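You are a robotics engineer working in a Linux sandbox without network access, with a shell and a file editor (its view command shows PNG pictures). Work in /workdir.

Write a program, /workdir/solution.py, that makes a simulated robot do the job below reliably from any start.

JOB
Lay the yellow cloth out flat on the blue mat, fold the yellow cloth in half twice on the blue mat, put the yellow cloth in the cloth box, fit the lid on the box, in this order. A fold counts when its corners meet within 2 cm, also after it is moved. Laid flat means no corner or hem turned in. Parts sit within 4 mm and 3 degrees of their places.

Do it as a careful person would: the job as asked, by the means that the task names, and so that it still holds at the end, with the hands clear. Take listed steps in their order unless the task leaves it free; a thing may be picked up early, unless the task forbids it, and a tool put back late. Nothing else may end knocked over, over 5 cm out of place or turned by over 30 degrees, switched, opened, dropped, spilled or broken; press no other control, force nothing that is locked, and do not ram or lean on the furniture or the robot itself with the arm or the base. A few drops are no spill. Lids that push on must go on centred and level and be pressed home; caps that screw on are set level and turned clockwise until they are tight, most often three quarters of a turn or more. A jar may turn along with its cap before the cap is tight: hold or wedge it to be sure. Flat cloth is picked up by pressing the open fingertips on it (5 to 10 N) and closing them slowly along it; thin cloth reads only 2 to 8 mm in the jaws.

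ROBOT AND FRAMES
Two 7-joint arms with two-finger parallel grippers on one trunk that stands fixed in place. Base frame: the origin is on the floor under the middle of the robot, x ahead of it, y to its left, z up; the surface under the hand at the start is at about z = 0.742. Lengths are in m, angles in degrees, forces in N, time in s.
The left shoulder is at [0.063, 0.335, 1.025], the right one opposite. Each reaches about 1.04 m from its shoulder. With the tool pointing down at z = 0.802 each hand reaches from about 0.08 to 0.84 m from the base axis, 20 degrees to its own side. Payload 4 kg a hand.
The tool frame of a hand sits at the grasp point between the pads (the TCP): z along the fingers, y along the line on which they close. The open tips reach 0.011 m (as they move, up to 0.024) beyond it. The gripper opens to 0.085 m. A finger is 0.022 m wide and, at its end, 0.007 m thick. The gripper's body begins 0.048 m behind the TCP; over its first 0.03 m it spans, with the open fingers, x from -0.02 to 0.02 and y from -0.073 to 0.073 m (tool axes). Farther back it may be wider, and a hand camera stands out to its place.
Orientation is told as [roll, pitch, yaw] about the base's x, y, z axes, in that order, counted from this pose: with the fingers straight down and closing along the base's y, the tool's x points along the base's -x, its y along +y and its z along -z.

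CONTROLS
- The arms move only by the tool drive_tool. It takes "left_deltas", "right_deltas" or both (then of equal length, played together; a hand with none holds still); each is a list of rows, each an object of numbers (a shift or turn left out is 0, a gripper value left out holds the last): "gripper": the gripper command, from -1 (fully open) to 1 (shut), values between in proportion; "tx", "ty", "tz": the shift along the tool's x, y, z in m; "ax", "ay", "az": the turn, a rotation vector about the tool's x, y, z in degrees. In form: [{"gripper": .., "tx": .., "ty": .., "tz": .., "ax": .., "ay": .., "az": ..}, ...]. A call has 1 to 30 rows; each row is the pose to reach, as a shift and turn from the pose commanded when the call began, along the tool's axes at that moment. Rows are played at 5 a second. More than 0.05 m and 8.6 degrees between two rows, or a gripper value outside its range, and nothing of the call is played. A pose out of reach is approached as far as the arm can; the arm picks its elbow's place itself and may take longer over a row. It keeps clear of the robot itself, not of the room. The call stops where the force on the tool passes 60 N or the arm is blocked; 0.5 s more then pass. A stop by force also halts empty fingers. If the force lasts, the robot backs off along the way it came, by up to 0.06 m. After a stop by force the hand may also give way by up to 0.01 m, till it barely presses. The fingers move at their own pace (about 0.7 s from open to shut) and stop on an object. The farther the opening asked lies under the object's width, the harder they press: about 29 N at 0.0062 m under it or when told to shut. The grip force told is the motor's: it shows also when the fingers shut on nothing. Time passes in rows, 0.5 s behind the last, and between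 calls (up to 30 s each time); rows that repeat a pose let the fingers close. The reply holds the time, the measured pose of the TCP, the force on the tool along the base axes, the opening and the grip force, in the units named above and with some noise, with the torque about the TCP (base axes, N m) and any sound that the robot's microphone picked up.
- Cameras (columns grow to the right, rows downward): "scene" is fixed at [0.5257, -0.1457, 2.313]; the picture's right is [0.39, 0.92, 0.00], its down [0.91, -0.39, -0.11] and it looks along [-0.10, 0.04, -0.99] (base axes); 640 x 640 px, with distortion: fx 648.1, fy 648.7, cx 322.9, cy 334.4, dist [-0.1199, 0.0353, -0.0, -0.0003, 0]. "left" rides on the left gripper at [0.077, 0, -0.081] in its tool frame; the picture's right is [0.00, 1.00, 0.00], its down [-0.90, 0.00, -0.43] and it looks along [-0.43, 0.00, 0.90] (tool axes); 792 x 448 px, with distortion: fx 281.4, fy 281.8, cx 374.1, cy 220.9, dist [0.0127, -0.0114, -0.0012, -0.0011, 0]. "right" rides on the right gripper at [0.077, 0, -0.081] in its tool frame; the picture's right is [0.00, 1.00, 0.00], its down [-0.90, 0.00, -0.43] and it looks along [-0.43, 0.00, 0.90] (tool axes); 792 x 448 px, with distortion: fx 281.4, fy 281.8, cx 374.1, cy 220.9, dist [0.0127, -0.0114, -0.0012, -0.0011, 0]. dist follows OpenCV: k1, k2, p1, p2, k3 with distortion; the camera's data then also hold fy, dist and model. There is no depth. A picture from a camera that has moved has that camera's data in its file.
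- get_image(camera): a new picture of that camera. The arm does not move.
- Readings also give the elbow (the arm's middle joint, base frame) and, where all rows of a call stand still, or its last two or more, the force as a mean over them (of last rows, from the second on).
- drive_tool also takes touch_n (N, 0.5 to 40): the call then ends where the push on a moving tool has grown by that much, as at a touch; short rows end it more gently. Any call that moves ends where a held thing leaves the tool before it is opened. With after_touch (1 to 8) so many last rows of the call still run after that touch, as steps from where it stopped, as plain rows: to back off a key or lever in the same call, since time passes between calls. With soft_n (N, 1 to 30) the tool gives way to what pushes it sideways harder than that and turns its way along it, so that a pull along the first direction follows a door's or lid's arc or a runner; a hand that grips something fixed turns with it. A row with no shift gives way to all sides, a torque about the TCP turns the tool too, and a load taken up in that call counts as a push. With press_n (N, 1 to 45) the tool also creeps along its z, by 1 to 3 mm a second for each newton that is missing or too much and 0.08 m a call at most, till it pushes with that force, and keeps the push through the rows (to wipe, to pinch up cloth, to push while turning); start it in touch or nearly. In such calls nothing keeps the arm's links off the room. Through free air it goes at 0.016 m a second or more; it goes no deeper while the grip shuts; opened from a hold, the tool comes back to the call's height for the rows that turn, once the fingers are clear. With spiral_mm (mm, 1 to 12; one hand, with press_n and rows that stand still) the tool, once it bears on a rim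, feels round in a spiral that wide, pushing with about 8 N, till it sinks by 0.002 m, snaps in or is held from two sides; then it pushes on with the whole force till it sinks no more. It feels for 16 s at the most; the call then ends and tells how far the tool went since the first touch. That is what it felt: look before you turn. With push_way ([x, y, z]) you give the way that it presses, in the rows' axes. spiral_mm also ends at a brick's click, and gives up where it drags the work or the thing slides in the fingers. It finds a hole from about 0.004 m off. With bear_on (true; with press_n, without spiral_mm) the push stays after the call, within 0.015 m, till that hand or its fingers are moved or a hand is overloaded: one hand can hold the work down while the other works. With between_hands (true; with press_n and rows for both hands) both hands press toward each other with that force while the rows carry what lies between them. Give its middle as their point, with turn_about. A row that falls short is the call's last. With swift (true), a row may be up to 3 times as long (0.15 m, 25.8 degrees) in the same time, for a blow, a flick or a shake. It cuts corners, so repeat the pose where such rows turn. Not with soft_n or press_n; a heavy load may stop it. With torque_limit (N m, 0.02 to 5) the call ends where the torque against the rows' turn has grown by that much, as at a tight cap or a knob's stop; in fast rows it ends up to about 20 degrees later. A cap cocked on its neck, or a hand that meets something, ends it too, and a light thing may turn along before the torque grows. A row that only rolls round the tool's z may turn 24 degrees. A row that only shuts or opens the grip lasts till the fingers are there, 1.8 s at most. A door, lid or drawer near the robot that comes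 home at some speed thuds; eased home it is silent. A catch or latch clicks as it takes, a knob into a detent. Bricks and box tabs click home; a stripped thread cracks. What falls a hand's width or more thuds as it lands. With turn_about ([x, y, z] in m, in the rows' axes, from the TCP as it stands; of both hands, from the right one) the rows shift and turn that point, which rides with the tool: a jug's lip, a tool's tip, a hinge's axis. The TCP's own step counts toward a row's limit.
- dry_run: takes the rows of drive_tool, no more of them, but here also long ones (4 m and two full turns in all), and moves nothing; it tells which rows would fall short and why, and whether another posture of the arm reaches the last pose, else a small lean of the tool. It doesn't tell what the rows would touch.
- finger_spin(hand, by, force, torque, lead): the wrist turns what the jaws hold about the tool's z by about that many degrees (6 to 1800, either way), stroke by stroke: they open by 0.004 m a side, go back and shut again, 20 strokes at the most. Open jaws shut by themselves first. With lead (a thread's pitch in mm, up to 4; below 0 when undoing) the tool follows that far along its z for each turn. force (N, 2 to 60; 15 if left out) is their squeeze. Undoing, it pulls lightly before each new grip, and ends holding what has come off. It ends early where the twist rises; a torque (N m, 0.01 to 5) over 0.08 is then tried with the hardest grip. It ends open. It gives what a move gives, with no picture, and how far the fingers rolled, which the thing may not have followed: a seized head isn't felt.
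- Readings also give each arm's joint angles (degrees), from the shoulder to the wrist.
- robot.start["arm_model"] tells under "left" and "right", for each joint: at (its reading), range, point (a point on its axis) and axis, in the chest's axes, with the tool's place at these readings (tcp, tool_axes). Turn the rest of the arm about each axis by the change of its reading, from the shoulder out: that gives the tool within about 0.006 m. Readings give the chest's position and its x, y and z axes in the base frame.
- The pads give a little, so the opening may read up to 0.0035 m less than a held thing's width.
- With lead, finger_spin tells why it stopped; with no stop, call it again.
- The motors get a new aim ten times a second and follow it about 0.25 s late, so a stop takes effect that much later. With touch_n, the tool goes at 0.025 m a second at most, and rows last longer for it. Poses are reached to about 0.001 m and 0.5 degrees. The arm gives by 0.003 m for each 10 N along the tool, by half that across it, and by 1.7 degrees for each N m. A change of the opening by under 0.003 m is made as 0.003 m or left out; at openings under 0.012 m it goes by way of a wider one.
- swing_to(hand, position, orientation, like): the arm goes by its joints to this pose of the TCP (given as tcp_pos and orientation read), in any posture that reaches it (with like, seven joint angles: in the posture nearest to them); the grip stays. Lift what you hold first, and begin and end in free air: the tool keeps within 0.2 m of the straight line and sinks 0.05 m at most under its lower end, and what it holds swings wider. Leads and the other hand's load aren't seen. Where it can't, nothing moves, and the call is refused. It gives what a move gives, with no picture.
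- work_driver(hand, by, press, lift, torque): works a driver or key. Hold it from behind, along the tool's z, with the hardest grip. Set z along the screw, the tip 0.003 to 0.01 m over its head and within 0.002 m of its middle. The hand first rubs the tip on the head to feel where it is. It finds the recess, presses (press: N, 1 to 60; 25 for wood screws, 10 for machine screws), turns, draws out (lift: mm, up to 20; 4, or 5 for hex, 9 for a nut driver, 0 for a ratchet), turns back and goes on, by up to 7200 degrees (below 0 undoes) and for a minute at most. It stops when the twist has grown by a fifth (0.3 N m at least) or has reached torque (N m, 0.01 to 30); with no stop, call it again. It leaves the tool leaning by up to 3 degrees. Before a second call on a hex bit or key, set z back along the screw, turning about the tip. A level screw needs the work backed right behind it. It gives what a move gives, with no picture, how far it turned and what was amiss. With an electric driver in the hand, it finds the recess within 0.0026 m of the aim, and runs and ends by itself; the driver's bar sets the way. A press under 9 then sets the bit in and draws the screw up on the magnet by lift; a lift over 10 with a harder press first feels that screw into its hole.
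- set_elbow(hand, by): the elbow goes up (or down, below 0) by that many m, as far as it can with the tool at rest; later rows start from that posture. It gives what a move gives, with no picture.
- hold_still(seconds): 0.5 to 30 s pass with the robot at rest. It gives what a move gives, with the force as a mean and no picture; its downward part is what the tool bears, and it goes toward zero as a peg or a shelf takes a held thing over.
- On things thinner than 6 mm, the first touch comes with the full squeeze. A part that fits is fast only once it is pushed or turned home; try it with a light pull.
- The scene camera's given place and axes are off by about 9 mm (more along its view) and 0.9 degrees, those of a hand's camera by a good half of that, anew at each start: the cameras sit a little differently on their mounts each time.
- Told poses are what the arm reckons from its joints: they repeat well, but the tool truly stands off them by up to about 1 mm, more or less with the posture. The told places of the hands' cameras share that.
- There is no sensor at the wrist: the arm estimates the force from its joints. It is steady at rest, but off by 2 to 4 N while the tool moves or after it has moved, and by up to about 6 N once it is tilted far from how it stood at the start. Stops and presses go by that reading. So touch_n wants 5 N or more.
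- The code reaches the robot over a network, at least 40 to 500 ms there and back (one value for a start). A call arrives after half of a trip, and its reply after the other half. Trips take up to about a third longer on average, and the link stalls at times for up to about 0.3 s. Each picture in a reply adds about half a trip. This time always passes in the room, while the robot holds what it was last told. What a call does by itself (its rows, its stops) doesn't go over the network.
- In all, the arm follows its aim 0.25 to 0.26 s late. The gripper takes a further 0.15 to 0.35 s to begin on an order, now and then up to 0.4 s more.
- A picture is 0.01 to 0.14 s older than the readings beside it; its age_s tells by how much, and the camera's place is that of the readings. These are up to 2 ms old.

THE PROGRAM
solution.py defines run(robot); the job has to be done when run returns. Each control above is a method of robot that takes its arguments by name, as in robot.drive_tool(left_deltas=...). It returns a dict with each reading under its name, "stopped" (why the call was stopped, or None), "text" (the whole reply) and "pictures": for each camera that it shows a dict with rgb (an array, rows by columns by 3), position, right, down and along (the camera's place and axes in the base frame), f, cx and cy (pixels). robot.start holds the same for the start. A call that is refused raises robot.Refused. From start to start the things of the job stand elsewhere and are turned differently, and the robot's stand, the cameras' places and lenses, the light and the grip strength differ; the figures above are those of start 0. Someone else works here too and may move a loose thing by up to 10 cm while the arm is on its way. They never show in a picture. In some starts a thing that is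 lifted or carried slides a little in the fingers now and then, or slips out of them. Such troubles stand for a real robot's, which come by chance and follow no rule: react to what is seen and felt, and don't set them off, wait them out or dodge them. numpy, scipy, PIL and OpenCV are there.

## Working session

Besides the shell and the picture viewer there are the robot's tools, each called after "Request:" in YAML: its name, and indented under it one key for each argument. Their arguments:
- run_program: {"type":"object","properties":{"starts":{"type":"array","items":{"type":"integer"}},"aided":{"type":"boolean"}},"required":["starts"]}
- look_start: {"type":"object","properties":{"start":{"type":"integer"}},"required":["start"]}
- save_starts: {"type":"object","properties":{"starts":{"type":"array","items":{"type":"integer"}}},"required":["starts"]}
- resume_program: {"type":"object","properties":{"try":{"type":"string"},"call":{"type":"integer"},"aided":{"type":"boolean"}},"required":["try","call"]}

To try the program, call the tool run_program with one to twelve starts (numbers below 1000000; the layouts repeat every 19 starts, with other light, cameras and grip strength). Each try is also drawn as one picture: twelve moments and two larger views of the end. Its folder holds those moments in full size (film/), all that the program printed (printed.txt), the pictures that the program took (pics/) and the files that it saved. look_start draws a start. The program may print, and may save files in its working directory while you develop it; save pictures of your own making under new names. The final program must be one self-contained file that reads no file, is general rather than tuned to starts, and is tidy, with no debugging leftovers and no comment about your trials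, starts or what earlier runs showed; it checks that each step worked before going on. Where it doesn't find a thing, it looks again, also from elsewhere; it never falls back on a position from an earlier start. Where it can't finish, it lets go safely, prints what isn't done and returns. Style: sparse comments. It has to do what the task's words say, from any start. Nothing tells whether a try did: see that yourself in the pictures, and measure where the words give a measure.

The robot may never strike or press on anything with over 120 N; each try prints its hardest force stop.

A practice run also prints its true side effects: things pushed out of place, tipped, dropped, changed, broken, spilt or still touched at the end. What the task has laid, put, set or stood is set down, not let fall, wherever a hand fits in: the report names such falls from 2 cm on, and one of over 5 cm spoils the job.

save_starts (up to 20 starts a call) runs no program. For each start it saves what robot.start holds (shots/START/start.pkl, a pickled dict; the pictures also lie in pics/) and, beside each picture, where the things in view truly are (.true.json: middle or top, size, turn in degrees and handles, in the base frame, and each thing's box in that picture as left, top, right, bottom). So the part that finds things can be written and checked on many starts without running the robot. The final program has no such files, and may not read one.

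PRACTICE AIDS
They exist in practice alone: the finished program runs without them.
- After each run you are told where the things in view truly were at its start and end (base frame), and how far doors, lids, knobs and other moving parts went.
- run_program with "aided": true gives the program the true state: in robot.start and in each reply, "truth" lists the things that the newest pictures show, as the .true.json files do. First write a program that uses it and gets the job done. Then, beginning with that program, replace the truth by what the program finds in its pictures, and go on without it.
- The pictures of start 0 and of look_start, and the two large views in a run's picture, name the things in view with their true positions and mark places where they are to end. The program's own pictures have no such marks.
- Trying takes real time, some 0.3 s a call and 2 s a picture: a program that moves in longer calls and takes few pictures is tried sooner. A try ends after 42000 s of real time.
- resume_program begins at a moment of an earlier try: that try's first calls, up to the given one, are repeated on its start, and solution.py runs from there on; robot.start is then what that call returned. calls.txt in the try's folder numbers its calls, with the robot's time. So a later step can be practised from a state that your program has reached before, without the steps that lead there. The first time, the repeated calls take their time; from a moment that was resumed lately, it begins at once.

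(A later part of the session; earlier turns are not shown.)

View /tmp/a.png

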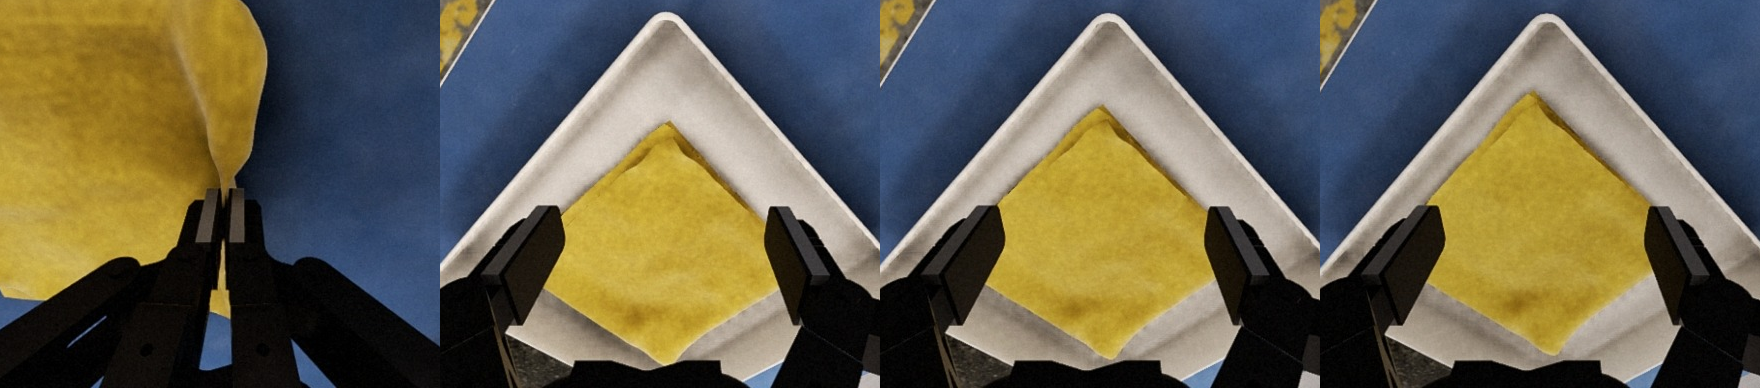

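```bash
cd /workdir && wc -l src/*.py && cat src/a_base.py src/b_shape.py
```

```text
  521 src/a_base.py
  103 src/b_shape.py
  117 src/c_job.py
  189 src/d_cloth.py
   88 src/dbg.py
  159 src/e_spread.py
  132 src/f_fold.py
  157 src/g_lid.py
   49 src/z_run.py
 1515 total
"""Lay the cloth flat, fold it twice, put it in its box and fit the lid.

Places are in the mat's frame: origin at its middle, x away from the robot, y to the left,
z the height over the mat. A hand's place is that of its closed fingertips.
"""
import re
from collections import namedtuple
from contextlib import suppress
from itertools import permutations, product

import cv2
import numpy as np
from scipy.optimize import least_squares
from scipy.spatial.transform import Rotation

HANDS = ("left", "right")
SIDE = {"left": 1, "right": -1}
OTHER = {"left": "right", "right": "left"}

TABLE_Z = 0.742
MAT = (0.487, 1.02)
TABLE_EDGE = -MAT[0] / 2
CLOTH = 0.355
BOX, BOX_HEIGHT = 0.25, 0.045
LID, LID_HEIGHT, LID_PLUG = 0.254, 0.010, 0.006
SIGN_X, SIGN_TOP = 0.195, 0.38

TIP = 0.025
WRIST = 0.335
UPPER_ARM, FOREARM = 0.421, 0.314
OPEN = 0.085
DOWN = np.diag([-1.0, 1.0, -1.0])


class Trouble(Exception):
    """A step did not work; it may be tried again."""


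class Slipped(Trouble):
    """Something has left the fingers."""


def heading(degrees):
    return np.array([np.cos(np.radians(degrees)), np.sin(np.radians(degrees))])


def bearing(v):
    return np.degrees(np.arctan2(v[1], v[0]))


def norm(v):
    return np.linalg.norm(v, axis=-1)


def unit(v):
    return v / np.maximum(norm(v), 1e-9)[..., None]


def across(v):
    return np.stack([-v[..., 1], v[..., 0]], -1)


def wrap(angle, period):
    return (angle + period / 2) % period - period / 2


def turn_z(degrees):
    return Rotation.from_euler("z", degrees, degrees=True).as_matrix()


def at_height(xy, z):
    xy = np.asarray(xy, float)
    return np.concatenate([xy, np.broadcast_to(np.asarray(z, float)[..., None], xy.shape[:-1] + (1,))], -1)


class Frame:
    """The mat's frame within the base frame; it lies far ahead until the mat is found."""

    def __init__(self):
        self.origin, self.axes = np.array([1.0, 0.0, TABLE_Z]), np.eye(3)

    def shift(self, centre, yaw):
        self.origin, self.axes = self.to_base(at_height(centre, 0)), self.axes @ turn_z(yaw)

    def to_base(self, points):
        return self.origin + np.asarray(points) @ self.axes.T

    def from_base(self, points):
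        return (np.asarray(points) - self.origin) @ self.axes


# ---------------------------------------------------------------- moving

def spot(xy=None, z=None, yaw=None, grip=None, tilt=None):
    """A waypoint; what is left out stays. tilt: degrees that the wrist leans toward x and y."""
    nan = np.nan
    return np.array([*((nan, nan) if xy is None else xy[:2]), nan if z is None else z, nan if yaw is None else yaw,
                     *((nan, nan) if tilt is None else tilt), nan if grip is None else grip], float)


def finger_shortfall(width):
    """How much less far the tips reach at this opening than when shut."""
    return np.interp(width, [0, 0.02, 0.03, 0.04, 0.06, OPEN], [0, 0.0002, 0.0007, 0.0016, 0.005, 0.013])


class Arms:
    def __init__(self, robot, frame):
        self.robot, self.frame, self.reply = robot, frame, robot.start
        chest = np.array(robot.start["chest position"])
        self.shoulder = {h: chest + robot.start["arm_model"][h]["point"][1] for h in HANDS}
        self.aim, self.at = {}, {}
        self.adopt()

    def measured(self, hand):
        turn = Rotation.from_euler("xyz", self.reply[hand + "_orientation"], degrees=True).as_matrix()
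        return np.array(self.reply[hand + "_tcp_pos"], float), turn @ DOWN

    def tip(self, hand):
        position, axes = self.measured(hand)
        return self.frame.from_base(position + TIP * axes[:, 2])

    def width(self, hand):
        return self.reply[hand + "_grip_width"]

    def squeeze(self, hand):
        return self.reply[hand + "_grasp_force"]

    def force(self, hand):
        return np.array(self.reply[hand + "_force"]) @ self.frame.axes

    def adopt(self, hands=HANDS):
        """Take the measured poses as the commanded ones."""
        for h in hands:
            self.aim[h] = self.measured(h)
            turn = self.frame.axes.T @ self.aim[h][1] @ DOWN
            lean = np.degrees(np.arccos(np.clip(turn[2, 2], -1, 1))) * unit(turn[:2, 2])
            yaw = bearing((self.leaning(lean).T @ turn)[:, 0])
            near, grip = (self.at[h][3], self.at[h][6]) if h in self.at else (0.0, self.width(h))
            self.at[h] = spot(self.tip(h), self.tip(h)[2], near + wrap(yaw - near, 360), grip, lean)

    @staticmethod
    def leaning(tilt):
        return Rotation.from_rotvec([-tilt[1], tilt[0], 0], degrees=True).as_matrix()

    def reaches(self, hand, tip, axes):
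        """Whether the arm takes this pose, clear of the sign behind the mat."""
        foot, up = self.frame.from_base(tip), -axes[:, 2] @ self.frame.axes
        if foot[2] < SIGN_TOP and foot[0] + up[0] * max(0.08, 0.3 - foot[2]) > SIGN_X - 0.063:
            return False
        arm = tip - WRIST * axes[:, 2] - self.shoulder[hand]
        length = norm(arm)
        if length > 0.72:
            return False
        at_wrist = np.arccos(np.clip((length ** 2 + FOREARM ** 2 - UPPER_ARM ** 2) / (2 * length * FOREARM), -1, 1))
        return np.degrees(np.arccos(arm @ axes[:, 2] / length) - at_wrist) < 102

    def has_room(self, hand, tip, axes):
        """Whether the wrist is far enough from the shoulder for the elbow."""
        arm = tip - WRIST * axes[:, 2] - self.shoulder[hand]
        return norm(arm) > 0.265 and norm(arm - [0, 0, UPPER_ARM]) > 0.36

    def takes(self, hand, xy, yaw, tilt):
        """Whether the hand can stand on the mat like this."""
        pose = self.frame.to_base(at_height(xy, 0.01)), self.frame.axes @ self.leaning(tilt) @ turn_z(yaw) @ DOWN
        return self.reaches(hand, *pose) and self.has_room(hand, *pose)

    def solve(self, hand, s):
        """The TCP's pose for a waypoint, with as much more lean as the arm needs."""
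        tip = self.frame.to_base(s[:3])

        def axes(lean):
            return self.frame.axes @ self.leaning(s[4:6] + lean) @ turn_z(s[3]) @ DOWN

        if self.has_room(hand, tip, axes(0)):
            fits, way = self.reaches, unit(self.frame.from_base(self.shoulder[hand])[:2] - s[:2])
        else:
            fits, way = self.has_room, heading(0)
        low, high = 0.0, 0.0 if fits(hand, tip, axes(0)) else 70.0
        while high - low > 0.1:
            middle = (low + high) / 2
            low, high = (low, middle) if fits(hand, tip, axes(middle * way)) else (middle, high)
        return tip - TIP * axes(high * way)[:, 2], axes(high * way)

    def level_tilt(self, hand, xy, yaw, most=16):
        """The least lean that reaches xy and keeps both fingertips on the mat, or None."""
        tilts = (lean * heading(yaw) for lean in sorted(range(-most, most + 1, 2), key=abs))
        return next((tilt for tilt in tilts if self.takes(hand, xy, yaw, 0.95 * tilt)), None)

    def clearance(self, spots):
        """Roughly, the room left between the two hands and forearms."""
        hands, wrists, forearms = [], [], []
        for h in HANDS:
            position, axes = self.solve(h, spots[h])
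            hands.append(position + np.linspace([-0.02, 0, -0.08], [0.06, 0, -0.08], 4) @ axes.T)
            wrists.append(position[None] - (WRIST - TIP) * axes[:, 2])
            forearms.append(np.linspace(wrists[-1][0], self.shoulder[h], 30)[:18])
        return min(norm(a[:, None, :2] - b[:, :2]).min() for a, b in (hands, (wrists[0], forearms[1]), (wrists[1], forearms[0]))) - 0.095

    def move(self, paths, step=0.045, **options):
        """Lead hands through their waypoints together. Returns whether a touch ended the move."""
        paths = {h: [p] if isinstance(p, np.ndarray) else list(p) for h, p in paths.items()}
        track = {h: [self.at[h]] for h in paths}
        for k in range(max(len(p) for p in paths.values())):
            ends = {h: p[min(k, len(p) - 1)] for h, p in paths.items()}
            ends = {h: np.where(np.isnan(e), track[h][-1], e) for h, e in ends.items()}
            count = max(self.row_count(h, track[h][-1], ends[h], step) for h in paths)
            for h in paths:
                track[h] += list(np.linspace(track[h][-1], ends[h], count + 1)[1:])
        total = len(next(iter(track.values())))
        for first in range(1, total, 30):
            stopped = self.play({h: t[first:first + 30] for h, t in track.items()}, options)
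            if stopped and "touch_n" in options and "as was asked" in stopped:
                return True
            if stopped and "left the tool" in stopped and any(h + " hand" in stopped and self.at[h][6] > 0.04 for h in paths):
                return self.move({h: t[first + int(re.search(r"row (\d+)", stopped)[1]) - 1:] for h, t in track.items()}, step, **options)
            if stopped:
                raise (Slipped if "left the tool" in stopped else Trouble)(stopped)
        return False

    def row_count(self, hand, a, b, step):
        count = max(1, int(np.ceil(max(norm(b[:3] - a[:3]) / step, norm(b[3:6] - a[3:6]) / 7.5) - 1e-6)))
        while count < 200:
            poses = [self.solve(hand, s) for s in np.linspace(a, b, count + 1)]
            if all(norm(q[0] - p[0]) < 0.047 and np.trace(p[1].T @ q[1]) > 1 + 2 * np.cos(np.radians(7.8))
                   for p, q in zip(poses, poses[1:])):
                break
            count += 1 + count // 8
        return count

    @staticmethod
    def next_pose(last, wanted):
        """The wanted pose, turned no farther from the last than a row allows."""
        turn = Rotation.from_matrix(last[1].T @ wanted[1]).as_rotvec(degrees=True)
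        axes = last[1] @ Rotation.from_rotvec(unit(turn) * min(norm(turn), 8.3), degrees=True).as_matrix()
        return wanted[0] + TIP * (wanted[1] - axes)[:, 2], axes

    def play(self, track, options):
        """Drive the rows of one call. Returns why it stopped, or None."""
        rows, ends = {}, {}
        for h, spots in track.items():
            position, axes = self.aim[h]
            rows[h + "_deltas"] = []
            ends[h] = self.aim[h]
            for s in spots:
                ends[h] = self.next_pose(ends[h], self.solve(h, s))
                delta = [*(axes.T @ (ends[h][0] - position)),
                         *Rotation.from_matrix(axes.T @ ends[h][1]).as_rotvec(degrees=True),
                         np.clip(1 - 2 * s[6] / OPEN, -1, 1)]
                rows[h + "_deltas"].append(dict(zip(("tx", "ty", "tz", "ax", "ay", "az", "gripper"), map(float, delta))))
        try:
            self.reply = self.robot.drive_tool(**rows, **options)
        except self.robot.Refused as refusal:
            return str(refusal)
        stopped = self.reply["stopped"]
        for h, spots in track.items():
            self.aim[h], self.at[h] = ends[h], spots[-1].copy()
        dbg_move(self, track, options)  #DBG
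        short = [h for h in track if norm(self.measured(h)[0] - ends[h][0]) > 0.015]
        if stopped or short:
            self.adopt(track)
            return stopped or f"the {short[0]} hand fell short"
        for h in track:
            if self.at[h][2] > 0.04 and norm(self.force(h)) < 5 and norm(self.measured(h)[0] - ends[h][0]) > 0.0015:
                self.aim[h] = (self.measured(h)[0], ends[h][1])
        return None

    def wait(self, seconds):
        self.reply = self.robot.hold_still(seconds=seconds)

    def feel_round(self, hand):
        """Press lightly and feel in a spiral for the place where the held thing sinks in."""
        self.reply = self.robot.drive_tool(**{hand + "_deltas": [{"tz": 0.0}] * 3}, press_n=9, spiral_mm=5)
        self.adopt([hand])
        dbg("spiral", self.reply["text"][:300])  #DBG

    def swing_home(self, hand):
        """Bring the arm into a posture with its elbow out and room to turn the wrist."""
        side = SIDE[hand]
        position = self.shoulder[hand] + [0.32, -0.02 * side, 0.04]
        self.reply = self.robot.swing_to(hand=hand, position=[float(v) for v in position],
                                         orientation=[0, 0, 30 * side], like=[-38, 14, -50, 98, 11, 73, 130])
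        self.at[hand][3] = 30 * side
        self.adopt([hand])

    def awkward(self, hand):
        _, lift, twist, *_ = self.reply[hand + "_joint angles"]
        return lift < 5 or not -85 < twist < -20


# ---------------------------------------------------------------- seeing

def yellowness(rgb):
    return (np.minimum(rgb[..., 0], rgb[..., 1]) - rgb[..., 2]) / (rgb.sum(-1) + 45)


def blueness(rgb):
    return np.minimum(rgb[..., 2] - rgb[..., 0], 2.5 * (rgb[..., 2] - rgb[..., 1])) / (rgb.sum(-1) + 45)


def greenness(rgb):
    return (rgb[..., 1] - np.maximum(rgb[..., 0], rgb[..., 2])) / (rgb.sum(-1) + 45)


def paleness(rgb):
    return rgb.min(-1) / (rgb.max(-1) + 40)


class View:
    """A picture with its camera. mount: the camera's error (shift, turn), in its own axes."""

    def __init__(self, picture, frame, mount, hand=None):
        self.rgb = np.asarray(picture["rgb"], np.float32)
        self.frame, self.mount, self.hand = frame, mount, hand
        self.told = np.array(picture["position"]), np.array([picture[k] for k in ("right", "down", "along")])
        self.focal = np.array([picture["f"], picture.get("fy", picture["f"])])
        self.centre = np.array([picture["cx"], picture["cy"]])
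        self.dist = np.array(picture.get("dist", np.zeros(5)), float)
        self.clear = np.ones(self.rgb.shape[:2], np.float32)
        if hand:
            self.mask_fingers()

    def mask_fingers(self):
        rgb = cv2.blur(self.rgb, (3, 3))
        dark = (rgb.max(-1) < 125) & (blueness(rgb) < 0.1) & (yellowness(rgb) < 0.12) & (greenness(rgb) < 0.1)
        dark[:int(self.centre[1] + 0.1 * self.focal[1])] = False
        self.clear[cv2.dilate(cv2.morphologyEx(dark.astype(np.uint8), cv2.MORPH_OPEN, np.ones((7, 7))), np.ones((7, 7))) > 0] = 0

    def pose(self):
        position, axes = self.told
        return (self.frame.from_base(position + self.mount[:3] @ axes),
                Rotation.from_rotvec(self.mount[3:]).as_matrix() @ axes @ self.frame.axes)

    def project(self, points):
        position, axes = self.pose()
        c = (np.asarray(points) - position) @ axes.T
        depth = np.maximum(c[..., 2], 1e-3)
        x, y = c[..., 0] / depth, c[..., 1] / depth
        k1, k2, p1, p2, k3 = self.dist
        r2 = x * x + y * y
        gain = 1 + r2 * (k1 + r2 * (k2 + r2 * k3))
        pixels = np.stack([x * gain + 2 * p1 * x * y + p2 * (r2 + 2 * x * x),
                           y * gain + p1 * (r2 + 2 * y * y) + 2 * p2 * x * y], -1) * self.focal + self.centre
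        return np.where((r2 < 2.8)[..., None], pixels, -99.0)

    def sample(self, points):
        """Colours at a 2D array of places, and whether each is in plain sight."""
        pixels = self.project(points).astype(np.float32)
        return (cv2.remap(self.rgb, pixels, None, cv2.INTER_LINEAR, borderMode=cv2.BORDER_REPLICATE),
                cv2.remap(self.clear, pixels, None, cv2.INTER_LINEAR) > 0.99)

    def sight(self, points):
        """Lines of sight to places, in the camera's axes."""
        position, axes = self.pose()
        return (points - position) @ axes.T

    def land(self, sights, z):
        position, axes = self.pose()
        rays = sights @ axes
        return position[:2] + rays[..., :2] * ((z - position[2]) / rays[..., 2])[..., None]


class Grid:
    """Square cells on a level plane; rows run along x, columns along y."""

    def __init__(self, low, high, cell):
        self.low, self.cell = np.array(low, float), cell
        self.xy = np.stack(np.meshgrid(*[np.arange(a, b, cell) for a, b in zip(low, high)], indexing="ij"), -1)

    def place(self, row_column):
        return self.low + np.asarray(row_column) * self.cell

    def share(self, views, test, z=0.0):
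        """For each cell, the share of the views that see it in which it passes the test; NaN if unseen."""
        hits, seen = 0.0, 0.0
        for view in views:
            rgb, clear = view.sample(at_height(self.xy, z))
            hits, seen = hits + (test(rgb) & clear), seen + clear
        return np.where(seen > 0, hits / np.maximum(seen, 1), np.nan)


class Slab:
    """A level rectangle with upright sides from foot to top."""

    def __init__(self, centre, yaw, size, foot, top):
        self.centre, self.yaw, self.size = np.array(centre, float), float(yaw), np.ones(2) * size
        self.foot, self.top = foot, top

    def sides(self):
        for k in range(4):
            yield heading(self.yaw + 90 * k), self.size[k % 2] / 2, self.size[1 - k % 2] / 2

    def corners(self):
        return np.array([self.centre + out * reach + across(out) * half for out, reach, half in self.sides()])

    def distance(self, xy):
        """How far places lie outside the rim; below zero inside."""
        return np.max([(xy - self.centre) @ out - reach for out, reach, _ in self.sides()], 0)


def best_rectangle(grid, share, size, yaws, allowed=True):
    """Centre, yaw and score of the rectangle that best covers the share and ends where it ends."""
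    signed = np.nan_to_num(2 * share - 1).astype(np.float32)
    radius = int((np.hypot(*size) / 2 + 0.04) / grid.cell)
    offsets = np.stack(np.mgrid[-radius:radius + 1, -radius:radius + 1], -1) * grid.cell
    best = (None, 0.0, -1.0)
    for yaw in yaws:
        beyond = np.maximum(abs(offsets @ heading(yaw)) - size[0] / 2, abs(offsets @ heading(yaw + 90)) - size[1] / 2)
        inside, ring = (beyond < 0) & (beyond > -0.03), (beyond > 0) & (beyond < 0.03)
        kernel = (inside / inside.sum() - ring / ring.sum()) / 4 + (beyond < 0) / (beyond < 0).sum() / 2
        score = np.where(allowed, cv2.filter2D(signed, -1, kernel.astype(np.float32), borderType=cv2.BORDER_CONSTANT), -1)
        peak = np.unravel_index(np.argmax(score), score.shape)
        if score[peak] > best[2]:
            best = (grid.place(peak), yaw, float(score[peak]))
    return best


def outline_marks(views, slab, tone, step, span):
    """Where each view shows the slab's outline: (view, side, height, lines of sight)."""
    marks = []
    offsets = np.linspace(-span - 0.004, span + 0.004, int((span + 0.004) / 0.00025) + 1)
    for view in views:
        eye = view.pose()[0]
        for k, (out, reach, half) in enumerate(slab.sides()):
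            z = slab.foot if (eye[:2] - slab.centre) @ out > reach else slab.top
            line = slab.centre + out * reach + np.linspace(0.02 - half, half - 0.02, 24)[:, None] * across(out)
            rgb, clear = view.sample(at_height(line[:, None] + offsets[:, None] * out, z))
            level = tone(rgb)
            drop = level[:, :-16] - level[:, 16:]
            found = []
            for i, j in enumerate(drop.argmax(1)):
                if drop[i, j] > step and clear[i, j:j + 17].all():
                    slope = np.maximum(-np.diff(level[i, j:j + 17]), 0) ** 2
                    found.append(line[i] + out * (slope @ (offsets[j:j + 16] + 0.00025) / slope.sum()))
            if len(found) >= 4:
                marks.append((view, k, z, view.sight(at_height(found, z))))
    return marks


def outline_gaps(marks, slab):
    sides = list(slab.sides())
    return np.concatenate([(view.land(sights, z) - slab.centre) @ sides[k][0] - sides[k][1] for view, k, z, sights in marks])


def fit_slabs(jobs, mounts=()):
    """Fit slabs to their outlines, and with them the given camera mounts.

    jobs: (slab, views, tone, step). Returns for each the share of its marks that lie on the outline."""
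    slabs = [job[0] for job in jobs]
    sizes = [s.size.copy() for s in slabs]
    quality = [0.0] * len(jobs)
    for span in (0.02, 0.008, 0.004):
        marks = [outline_marks(views, slab, tone, step, span) for slab, views, tone, step in jobs]
        if any(len({m[1] for m in found}) < 3 for found in marks):
            return [0.0] * len(jobs)

        def residuals(v):
            priors = []
            for i, slab in enumerate(slabs):
                slab.centre, slab.yaw, slab.size = v[4 * i:4 * i + 2] / 1000, v[4 * i + 2], sizes[i] + v[4 * i + 3] / 1000
                priors.append(v[4 * i + 3])
            for i, mount in enumerate(mounts):
                mount[:] = v[4 * len(slabs) + 6 * i:][:6] / 1000
                priors += list(mount / ([0.005] * 3 + [0.01] * 3))
            return np.concatenate([outline_gaps(m, s) / 0.001 for m, s in zip(marks, slabs)] + [priors])

        start = np.concatenate([[*s.centre * 1000, s.yaw, 0] for s in slabs] + [m * 1000 for m in mounts])
        residuals(least_squares(residuals, start, loss="soft_l1" if span > 0.01 else "cauchy", max_nfev=40).x)
        quality = [float(np.mean(abs(outline_gaps(m, s)) < 0.002)) * min(1.0, sum(len(x[3]) for x in m) / 50)
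                   for m, s in zip(marks, slabs)]
    return quality


def whiteness(rgb):
    return rgb.min(-1) / 255


def is_pale(rgb):
    return paleness(rgb) > 0.55


def is_green(rgb):
    return greenness(rgb) > 0.1


def disc(radius, hole=0):
    """A kernel that averages over a disc or a ring; its radii are in cells."""
    distance = norm(np.stack(np.mgrid[-radius:radius + 1, -radius:radius + 1], -1))
    kernel = np.float32((distance < radius) & (distance >= hole))
    return kernel / kernel.sum()


def locate_mat(views):
    grid = Grid((-1.0, -0.9), (0.15, 0.9), 0.008)
    centre, yaw, score = best_rectangle(grid, grid.share(views, lambda c: blueness(c) > 0.1), MAT, range(-20, 21))
    return Slab(centre, yaw, MAT, 0, 0) if score > 0.1 else None


def locate_lid(views):
    grid = Grid((-0.36, -0.66), (0.36, 0.7), 0.005)
    green = np.nan_to_num(grid.share(views, is_green, 0.025)) > 0.45
    centre, yaw, score = best_rectangle(grid, grid.share(views, is_pale, LID_HEIGHT), (LID, LID), range(-45, 45, 3),
                                        cv2.dilate(green.astype(np.uint8), np.ones((7, 7))) > 0)
    return Slab(centre, yaw, LID, LID_HEIGHT, LID_HEIGHT) if score > 0.5 else None


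def locate_knob(view):
    grid = Grid((-0.3, -0.56), (0.2, 0.56), 0.003)
    green, pale = (np.nan_to_num(grid.share([view], test, 0.03)).astype(np.float32) for test in (is_green, is_pale))
    score = cv2.filter2D(green, -1, disc(8)) * (cv2.filter2D(pale, -1, disc(25, 16)) > 0.8)
    return grid.place(np.unravel_index(np.argmax(score), score.shape)) if score.max() > 0.25 else None


def locate_box(views, lid):
    grid = Grid((-0.36, -0.66), (0.36, 0.66), 0.005)
    allowed = (abs(grid.xy[..., 0]) < 0.2) & (abs(grid.xy[..., 1]) < 0.5) & (norm(grid.xy - lid.centre) > 0.18)
    share = grid.share(views, lambda c: is_pale(c) | (yellowness(c) > 0.12), BOX_HEIGHT * 0.7)
    pale = np.nan_to_num(grid.share(views, is_pale, BOX_HEIGHT * 0.7))
    allowed &= cv2.blur(pale, (48, 48)) > 0.3
    centre, yaw, score = best_rectangle(grid, share, (BOX, BOX), range(-45, 45, 3), allowed)
    return Slab(centre, yaw, BOX, 0.002, BOX_HEIGHT) if score > 0.45 else None



SQUARE, HEM = 0.68, 0.6


def is_yellow(rgb):
    return yellowness(rgb) > 0.08


class Corner:
    """A tip of the outline: its place, the way into the cloth, and how square it is."""

    def __init__(self, xy, inward, score):
        self.xy, self.inward, self.score = xy, inward, score


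class Shape:
    """The cloth's outline on the mat."""

    def __init__(self, views, z=0.002):
        self.views = views
        self.grid = Grid((TABLE_EDGE - 0.004, -0.56), (0.28, 0.52), 0.002)
        share = self.grid.share(views, is_yellow, z)
        mask = cv2.morphologyEx((np.nan_to_num(share) > 0.99).astype(np.uint8), cv2.MORPH_CLOSE, np.ones((3, 3)))
        contours = cv2.findContours(mask, cv2.RETR_EXTERNAL, cv2.CHAIN_APPROX_NONE)[0]
        contour = max(contours, key=cv2.contourArea, default=None)
        if contour is None or cv2.contourArea(contour) * self.grid.cell ** 2 < 0.002:
            raise Trouble("the cloth is not in sight")
        self.mask = cv2.drawContours(np.zeros_like(mask), [contour], 0, 1, -1).astype(np.float32)
        self.outline = self.grid.place(contour[:, 0, ::-1])
        self.cover = self.mask.sum() * self.grid.cell ** 2 / CLOTH ** 2
        self.centre = self.grid.xy[self.mask > 0].mean(0)
        self.loose = np.maximum(self.mask, np.nan_to_num(share, nan=1) > 0).astype(np.float32)

    def sample(self, layer, points):
        cells = ((points - self.grid.low) / self.grid.cell)[..., ::-1].astype(np.float32)
        return cv2.remap(layer, cells.reshape(len(cells), -1, 2), None, cv2.INTER_LINEAR).reshape(cells.shape[:-1])

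    def corners(self, radius=0.06):
        """The tips of the outline, the squarest first."""
        angles = np.arange(0, 360, 4)
        fan = heading(angles).T[:, None] * np.linspace(0.012, radius, 8)[:, None]
        cover, loose = (self.sample(m, self.outline[:, None, None] + fan).mean(-1) for m in (self.mask, self.loose))
        off = abs(wrap(angles[:, None] - angles, 360))
        wedge, flanks = off < 45, (off > 45) & (off < 90)
        score = cover @ (wedge / wedge.sum(0)) - loose @ ((off > 45) / flanks.sum(0))
        best = score.max(1) * (self.outline[:, 0] > TABLE_EDGE + 0.007)
        found = []
        for i in np.argsort(-best):
            if best[i] > 0.2 and all(norm(self.outline[i] - c.xy) > 0.05 for c in found):
                found.append(Corner(self.outline[i], unit(cover[i] @ heading(angles).T), float(best[i])))
        return found

    def hem_near(self, xy):
        """The point of the outline nearest to xy."""
        point = self.outline[np.argmin(norm(self.outline - xy))]
        around = heading(np.arange(0, 360, 10)).T
        return Corner(point, unit(self.sample(self.mask, point + 0.02 * around[None])[0] @ around), 0.0)

    def hem_ends(self, corner):
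        """Where the two hems beside a corner cease to run straight, as if there were corners."""
        loop = np.roll(self.outline, -np.argmin(norm(self.outline - corner.xy)), 0)
        for path in (loop, loop[::-1]):
            for k in range(20, len(path)):
                way = unit(path[k] - corner.xy)
                if abs((path[:k] - corner.xy) @ across(way)).max() > 0.014 or unit(path[k] - path[k - 12]) @ way < 0.85:
                    break
            yield Corner(path[k - 8], unit(across(way) * np.sign(corner.inward @ across(way)) - way), HEM)

    def square_corner(self, corner):
        """Where the two hems beside a square corner meet; None if they are not about there."""
        hems = np.array([heading(bearing(corner.inward) + turn) for turn in (-45, 45)])
        xy = corner.xy
        for span in (0.035, 0.012):
            local = (self.outline - xy) @ hems.T
            beside = [local[(abs(local[:, k]) < span) & (abs(local[:, 1 - k] - span - 0.02) < 0.02), k] for k in (0, 1)]
            if min(map(len, beside)) < 8:
                return None
            xy = xy + np.array([np.median(b) - self.grid.cell / 2 for b in beside]) @ hems
        return Corner(xy, corner.inward, corner.score)

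    def rectangle(self):
        """The rectangle that the outline follows best, its yaw within 45 degrees of zero."""
        yaw = wrap(cv2.minAreaRect(np.float32(self.outline * 1000))[2], 90)
        axes = np.array([heading(yaw), heading(yaw + 90)])
        low, high = np.percentile(self.outline @ axes.T, [6, 94], axis=0)
        return Slab((low + high) / 2 @ axes, yaw, high - low + self.grid.cell, 0, 0)

    def misfit(self, slab):
        """How far the outline and the rim of the slab are apart at worst."""
        corners = slab.corners()
        gaps = norm(np.linspace(corners, np.roll(corners, 1, 0), 100).reshape(-1, 1, 2) - self.outline)
        return max(gaps.min(0).max(), gaps.min(1).max())

    def folded(self, times):
        """The rectangle, if the outline is that of the cloth lying flat and folded so many times; else None."""
        slab = self.rectangle()
        off = slab.size - CLOTH / np.array([(1, 1), (2, 1), (2, 2)][times])
        neat = off.min() > -0.01 and off.max() < 0.011 and self.misfit(slab) < (0.018 if times else 0.014)
        return slab if neat and self.cover * 2 ** times > 0.955 and not self.overhangs() else None

    def overhangs(self):
        return self.outline[:, 0].min() < TABLE_EDGE + 0.002
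```

```bash
cd /workdir && cat src/c_job.py src/d_cloth.py
```

```text
# ---------------------------------------------------------------- the job

LID_PARK = np.array([-0.08, 0.43])
KNOB_HEIGHT, KNOB_GRIP = 0.038, 0.017
FROM_HEM, PINCH = 0.016, 0.041
FAR_HEM = 0.135
STEPS = ("laying the cloth flat", "the first fold", "the second fold", "putting the cloth in the box", "fitting the lid")

# How a fold is laid down: ahead, z, turn of both hands, lean of the right one, opening.
# The turn and the lean keep the lower half from lagging behind the upper one.
FIRST_LAY = ((-0.16, 0.17, 0, 0, 0), (-0.12, 0.148, 0, 0, 0), (-0.03, 0.08, 0, 0, 0), (0.02, 0.035, 0, 0, 0), (0.065, 0.012, 0, 0, 0),
             (0.077, 0.012, 0, 0, 0.03), (0.092, 0.012, 0, 0, 0.06), (0.115, 0.012, 0, 0, 0.06), (0.115, 0.07, 0, 0, 0.06))
SECOND_LAY = ((-0.16, 0.172, 0, 0, 0), (-0.12, 0.158, 0, 0, 0), (-0.03, 0.095, -2, 0, 0), (0.02, 0.04, -5, 18, 0), (0.06, 0.016, -8, 38, 0),
              (0.09, 0.012, -11, 42, 0), (0.102, 0.017, -11, 34, 0.03), (0.117, 0.012, -11, 0, 0.06), (0.14, 0.012, -11, 0, 0.06),
              (0.14, 0.07, -11, 0, 0.06))

# A pinch at a corner. inset: from the corner to the fingers. carry: the yaw at which the cloth leads to the other hand.
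Hold = namedtuple("Hold", "yaw tilt inset carry cost")


class Job:
    def __init__(self, robot):
        self.robot, self.frame = robot, Frame()
        self.arms = Arms(robot, self.frame)
        self.mounts = {camera: np.zeros(6) for camera in ("scene",) + HANDS}
        self.lid = self.box = None
        self.lid_sag = 0.0
        self.held = {}
        self.done = 0

    def look(self, camera):
        picture = self.robot.get_image(camera=camera)["pictures"][camera]
        return View(picture, self.frame, self.mounts[camera], camera if camera in HANDS else None)

    def bearing_from_shoulder(self, hand, xy):
        return bearing(xy - self.frame.from_base(self.arms.shoulder[hand])[:2])

    def easy_yaw(self, hand, xy, spare=25):
        """A yaw near zero that the wrist takes over xy."""
        side = SIDE[hand]
        return side * max(0.0, side * self.bearing_from_shoulder(hand, xy) + spare)

    def move(self, step=0.045, **paths):
        self.arms.move(paths, step)

    def rise(self, hand, z=0.11):
        return spot(z=max(z, self.arms.at[hand][2]))

    def travel(self, goals, z=0.09):
        """Take hands through free air to new places, one after the other where they would come close."""
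        arms = self.arms
        start = {h: np.where(np.arange(7) == 2, max(z, at[2]), at) for h, at in arms.at.items()}
        end = {h: np.where(np.isnan(goals[h]), start[h], goals[h]) if h in goals else start[h] for h in HANDS}
        plans = [[start, end]] + [[start, {**start, h: end[h]}, end] for h in HANDS]
        plan = max(plans, key=lambda stages: min(0.03, *(arms.clearance({h: a[h] + u * (b[h] - a[h]) for h in HANDS})
                                                         for a, b in zip(stages, stages[1:]) for u in np.linspace(0.1, 0.9, 9))))
        self.move(**{h: [stage[h] for stage in plan] for h in goals})

    def viewpoint(self, hand, xy, z=0.3):
        return spot(xy, z, self.easy_yaw(hand, np.array(xy), 10), OPEN, (0, 0))

    def park(self, hand):
        self.travel({hand: self.viewpoint(hand, (-0.1, 0.43 * SIDE[hand]))})

    # ------------------------------------------------------------ getting ready

    def get_ready(self):
        arms = self.arms
        with suppress(Trouble):
            self.move(**{h: spot(self.frame.from_base(arms.shoulder[h] + [0.32, -0.02 * SIDE[h], 0]), 0.31, grip=OPEN) for h in HANDS})
        for hand in HANDS:
            arms.swing_home(hand)
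        views = [self.look(h) for h in HANDS]
        self.find_mat(views)
        self.find_box_and_lid()
        views += self.calibrate()
        self.refine_mat(views)

    def find_mat(self, views):
        mat = locate_mat(views) or locate_mat(views + [self.look("scene")])
        if mat is None:
            raise Trouble("the mat is not in sight")
        self.frame.shift(mat.centre, mat.yaw)
        self.refine_mat(views)

    def refine_mat(self, views):
        mat = Slab((0, 0), 0, MAT, 0, 0)
        if fit_slabs([(mat, views, blueness, 0.08)])[0] > 0.4:
            self.frame.shift(mat.centre, mat.yaw)
            for slab in filter(None, (self.lid, self.box)):
                slab.centre, slab.yaw = (slab.centre - mat.centre) @ turn_z(mat.yaw)[:2, :2], slab.yaw - mat.yaw
        self.arms.adopt()
        dbg("mat", self.frame.origin, bearing(self.frame.axes[:, 0]), _T.get("blue mat"))  #DBG

    def find_box_and_lid(self):
        self.move(**{h: spot((-0.06, 0.3 * SIDE[h]), 0.33, self.easy_yaw(h, np.array([-0.06, 0.3 * SIDE[h]])), OPEN, (0, 0)) for h in HANDS})
        views = [self.look(h) for h in HANDS]
        self.lid = locate_lid(views)
        self.box = self.lid and locate_box(views, self.lid)
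        if not self.box:
            raise Trouble("the box or its lid is not in sight")

    def calibrate(self):
        """Measure how the hand cameras sit, on the lid and on the box."""
        slabs = {"left": self.lid, "right": self.box}
        views = {h: [] for h in HANDS}
        for turn, z, aside in ((175, 0.27, 0), (100, 0.22, 0), (25, 0.27, 0.1), (25, 0.27, -0.1)):
            self.move(**{h: spot(s.centre + [0, aside], z, self.easy_yaw(h, s.centre, turn)) for h, s in slabs.items()})
            for h in HANDS:
                views[h].append(self.look(h))
        for h, slab in slabs.items():
            quality = fit_slabs([(slab, views[h], whiteness, 0.15)], [self.mounts[h]])
            dbg("calib", h, quality, self.mounts[h], slab.centre, slab.yaw, slab.size)  #DBG
        dbg_truth(self.frame, "box lid"); dbg_truth(self.frame, "cloth box"); dbg_state(self)  #DBG
        return views["left"] + views["right"]

    # ------------------------------------------------------------ handling cloth

    @property
    def middle(self):
        """The y at which the cloth is laid: halfway between box and lid."""
        return (self.box.corners()[:, 1].max() + LID_PARK[1] - LID / 2) / 2

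    def survey(self):
        for x, apart in ((-0.09, 0.15), (-0.05, 0.34)):
            places = {h: self.viewpoint(h, (x, self.middle + apart * SIDE[h]), 0.33) for h in HANDS}
            self.travel(places)
            for hand in filter(self.arms.awkward, HANDS):
                with suppress(self.robot.Refused):
                    dbg("SWING", hand)  #DBG
                    self.arms.swing_home(hand)
                    self.travel({hand: places[hand]})
            with suppress(Trouble):
                shape = Shape([self.look(h) for h in HANDS]); dbg_shape(self, shape, "survey"); return shape  #DBG
                return Shape([self.look(h) for h in HANDS])
        raise Trouble("the cloth is not in sight")

    def survey_with(self, hand):
        views = []
        for y in (0.22, 0.04):
            self.travel({hand: self.viewpoint(hand, (-0.11, self.middle + SIDE[hand] * y), 0.33)})
            views.append(self.look(hand))
        shape = Shape(views[::-1]); dbg_shape(self, shape, "survey1"); return shape  #DBG
        return Shape(views)

    def holds(self, hand, corner, partner=None):
        """The pinches that close about along one of the corner's hems, the handiest first.

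        partner: where the other hand holds the cloth."""
        side, inward = SIDE[hand], bearing(corner.inward)
        toward = self.bearing_from_shoulder(hand, corner.xy + 0.04 * corner.inward)
        swing = wrap(-90 * side - (inward if partner is None else bearing(partner - corner.xy)), 360)
        options = []
        for quarter, skew in product(range(4), range(-40, 41, 10)):
            turn = (side * (inward + 45 + 90 * quarter + skew - toward) + 3) % 360 - 3
            yaw, along = toward + side * turn, 45 if quarter % 2 else -45
            inset = 0.048 * heading(inward + along) + 0.026 * heading(inward - along) if corner.score >= HEM else 0.03 * corner.inward
            xy = corner.xy + inset
            tilt = self.arms.level_tilt(hand, xy, yaw, 28) if turn < 280 and self.box.distance(xy) > 0.035 else None
            if tilt is None:
                continue
            camera = np.array([[0.1, 0.025, -0.11], [0.1, -0.025, -0.11]]) @ (self.arms.leaning(tilt) @ turn_z(yaw) @ DOWN).T
            carry = side * (yaw + swing) if partner is not None else 50 + wrap(side * (yaw + swing) - 50, 360)
            twist = abs(carry - np.clip(carry, 0, 100))
            if xy[0] + camera[:, 0].max() < SIGN_X and twist < 100:
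                cost = 2 * abs(skew) + norm(tilt) + twist + 0.6 * abs(carry - (90 if partner is not None else 45))
                options.append(Hold(yaw, tilt, inset, side * carry, cost))
        return sorted(options, key=lambda hold: hold.cost)

    def two_holds(self, corners):
        """The handiest pinches, by hand, that leave each other room; None if there are none."""
        pairs = product(*(self.holds(h, corners[h], corners[OTHER[h]].xy)[:14] for h in HANDS))
        for pair in sorted(pairs, key=lambda pair: pair[0].cost + pair[1].cost):
            holds = dict(zip(HANDS, pair))
            if self.arms.clearance({h: self.over(corners[h], holds[h]) for h in HANDS}) > 0.005:
                return holds
        return None

    @staticmethod
    def over(corner, hold, z=0.09, grip=OPEN):
        return spot(corner.xy + hold.inset, z, hold.yaw, grip, hold.tilt)

    def touch(self, hands):
        self.move(0.02, **{h: spot(z=min(0.014, self.arms.at[h][2])) for h in hands})
        for hand in hands:
            if not self.arms.move({hand: spot(z=-0.018)}, 0.004, touch_n=6):
                raise Trouble("the fingers did not meet the mat")

    def slide_fingers(self, widths, press, still=0):
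        """Open or shut the fingers slowly while their tips press on the cloth. still: the way to a finger that stays in place."""
        paths = {}
        for h, width in widths.items():
            at = self.arms.at[h]
            first, last = max(at[6], 0.015), max(width, 0.015)
            steps = [0] * int(at[6] == 0) + list(np.linspace(first, last, 1 + round(abs(last - first) / 0.005)))
            paths[h] = [spot(at[:2] + still * (at[6] - w) / 2, grip=w,
                             z=at[2] - press + finger_shortfall(at[6]) - finger_shortfall(w) + 0.0003 * (k % 2))
                        for k, w in enumerate(steps)] + [spot(grip=width)]
        self.move(**paths)

    def pinch_here(self, hands, press, still=0, thickest=0.006):
        """Press the open fingertips on the cloth, shut them and lift a little. Returns the hands that got nothing."""
        arms = self.arms
        self.touch(hands)
        self.held.update({h: arms.at[h][3] for h in hands})
        with suppress(Slipped):
            self.slide_fingers(dict.fromkeys(hands, 0), press, still)
        lift = [spot(z=0.015, grip=0), spot()]
        paths = {h: lift for h in hands}
        anew = {h: [spot(z=arms.at[h][2] + 0.001), spot(grip=0.014), spot(), spot(grip=0), spot(), *lift] for h in hands}
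        for _ in range(3):
            with suppress(Slipped):
                self.move(0.01, **paths)
            dbg("GRIP", _, *[f"{h[0]}:{arms.width(h) * 1000:.1f}/{arms.squeeze(h):.0f}" for h in paths])  #DBG
            paths = {h: anew[h] for h in hands if arms.width(h) > 0.0007 and (arms.squeeze(h) < 8 or arms.width(h) > thickest)}
            if not paths:
                break
        empty = [h for h in hands if arms.width(h) < 0.0007]
        if empty: dbg("MISS", empty)  #DBG
        for h in empty:
            del self.held[h]
        return empty

    def corner_under(self, hand, corner):
        """The corner as it is seen from close by."""
        near = Shape([self.look(hand)])
        seen = (corner.score > SQUARE and near.square_corner(corner)
                or min(near.corners(0.04) + [near.hem_near(corner.xy)], key=lambda c: norm(c.xy - corner.xy) - 0.02 * (c.score > 0)))
        dbg_map("close", self, near.views, [seen.xy, corner.xy], [near.outline]); dbg("close", hand, corner.xy, seen.xy, round(seen.score, 2))  #DBG
        if norm(seen.xy - corner.xy) > 0.025 or seen.inward @ corner.inward < 0.5:
            raise Trouble("the cloth is no longer where it was seen")
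        return Corner(seen.xy, corner.inward, corner.score)

    def pinch(self, corners, holds):
        """Pinch up the top layer at these corners."""
        for attempt in range(3):
            self.travel({h: self.over(c, holds[h]) for h, c in corners.items()})
            corners = {h: self.corner_under(h, c) for h, c in corners.items()}
            self.move(0.03, **{h: self.over(c, holds[h], 0.05, PINCH + 0.004 * attempt) for h, c in corners.items()})
            empty = self.pinch_here(corners, 0.0025 + 0.0007 * attempt)
            self.held.update({h: holds[h].carry for h in corners if h not in empty})
            if not empty:
                return
            corners = {h: Corner(corners[h].xy, corners[h].inward, 0.5) for h in empty}
        raise Trouble("the cloth could not be pinched")

    def check_holds(self):
        for hand in self.held:
            if self.arms.width(hand) < 0.0004:
                raise Trouble(f"the {hand} hand has lost the cloth")

    def release(self, width, still=0):
        """Set the pinched cloth down and draw the pleat out with the opening fingers."""
        hands = list(self.held)
        self.touch(hands)
        self.slide_fingers(dict.fromkeys(hands, width), 0.0018, still)
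        self.held = {}
        self.move(0.02, **{h: spot(z=0.06) for h in hands})

    def unhand(self, hands):
        self.held = {h: yaw for h, yaw in self.held.items() if h not in hands}
        self.move(0.025, **{h: [spot(grip=max(0.055, self.arms.at[h][6])), spot(), self.rise(h, 0.08)] for h in hands})

    def holding(self, hand, x, aside, z, lean=0):
        """A waypoint on the hand's own side at which the held cloth leads toward the other hand."""
        side, xy = SIDE[hand], np.array([x, self.middle + SIDE[hand] * aside])
        return spot(xy, z, side * np.clip(side * self.held[hand], side * self.easy_yaw(hand, xy, 0), 100), None, (0, side * lean))

    def pair(self, x, z, gap):
        return {h: self.holding(h, x, gap / 2, z, np.clip(300 * (0.27 - gap), 0, 25)) for h in HANDS}

    def move_pair(self, waypoints, step=0.03, **options):
        self.arms.move({h: [w[h] for w in waypoints] for h in HANDS}, step, **options)
        self.check_holds()

    def gap(self):
        return norm(self.arms.tip("left") - self.arms.tip("right"))

    def trail(self, hand):
        """Hang the cloth from one hand and draw it out along the mat."""
        path = ((-0.02, -0.06, max(0.3, self.arms.at[hand][2])), (0.07, -0.19, 0.45), (0.06, -0.17, 0.44),
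                (-0.04, 0.0, 0.29), (-0.135, 0.16, 0.11), (-0.17, 0.22, 0.025), (-0.17, 0.22, 0.015))
        self.move(0.03, **{hand: [self.rise(hand)] + [self.holding(hand, *point) for point in path]})
        self.check_holds()

    def let_go(self):
        """Bring whatever cloth the hands still hold down on the mat, and open them."""
        arms = self.arms
        for most in (2, 1, 1):
            with suppress(Trouble):
                held = [h for h in self.held if 0.0003 < arms.width(h) < 0.02][:most]
                self.held = {h: self.held[h] for h in held}
                for h in set(HANDS) - set(held):
                    self.open_hand(h, 0.055)
                    self.move(**{h: self.rise(h, 0.07)})
                astray = any(arms.at[h][2] > 0.06 or arms.at[h][0] < TABLE_EDGE + 0.045 for h in held)
                if astray and len(held) == 1:
                    self.park(OTHER[held[0]])
                    self.trail(held[0])
                elif astray:
                    shift = [-0.05, self.middle] - np.mean([arms.at[h][:2] for h in held], 0)
                    self.move(0.025, **{h: [spot(arms.at[h][:2] + shift), spot(z=0.04)] for h in held})
                break
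        self.unhand(HANDS)
```

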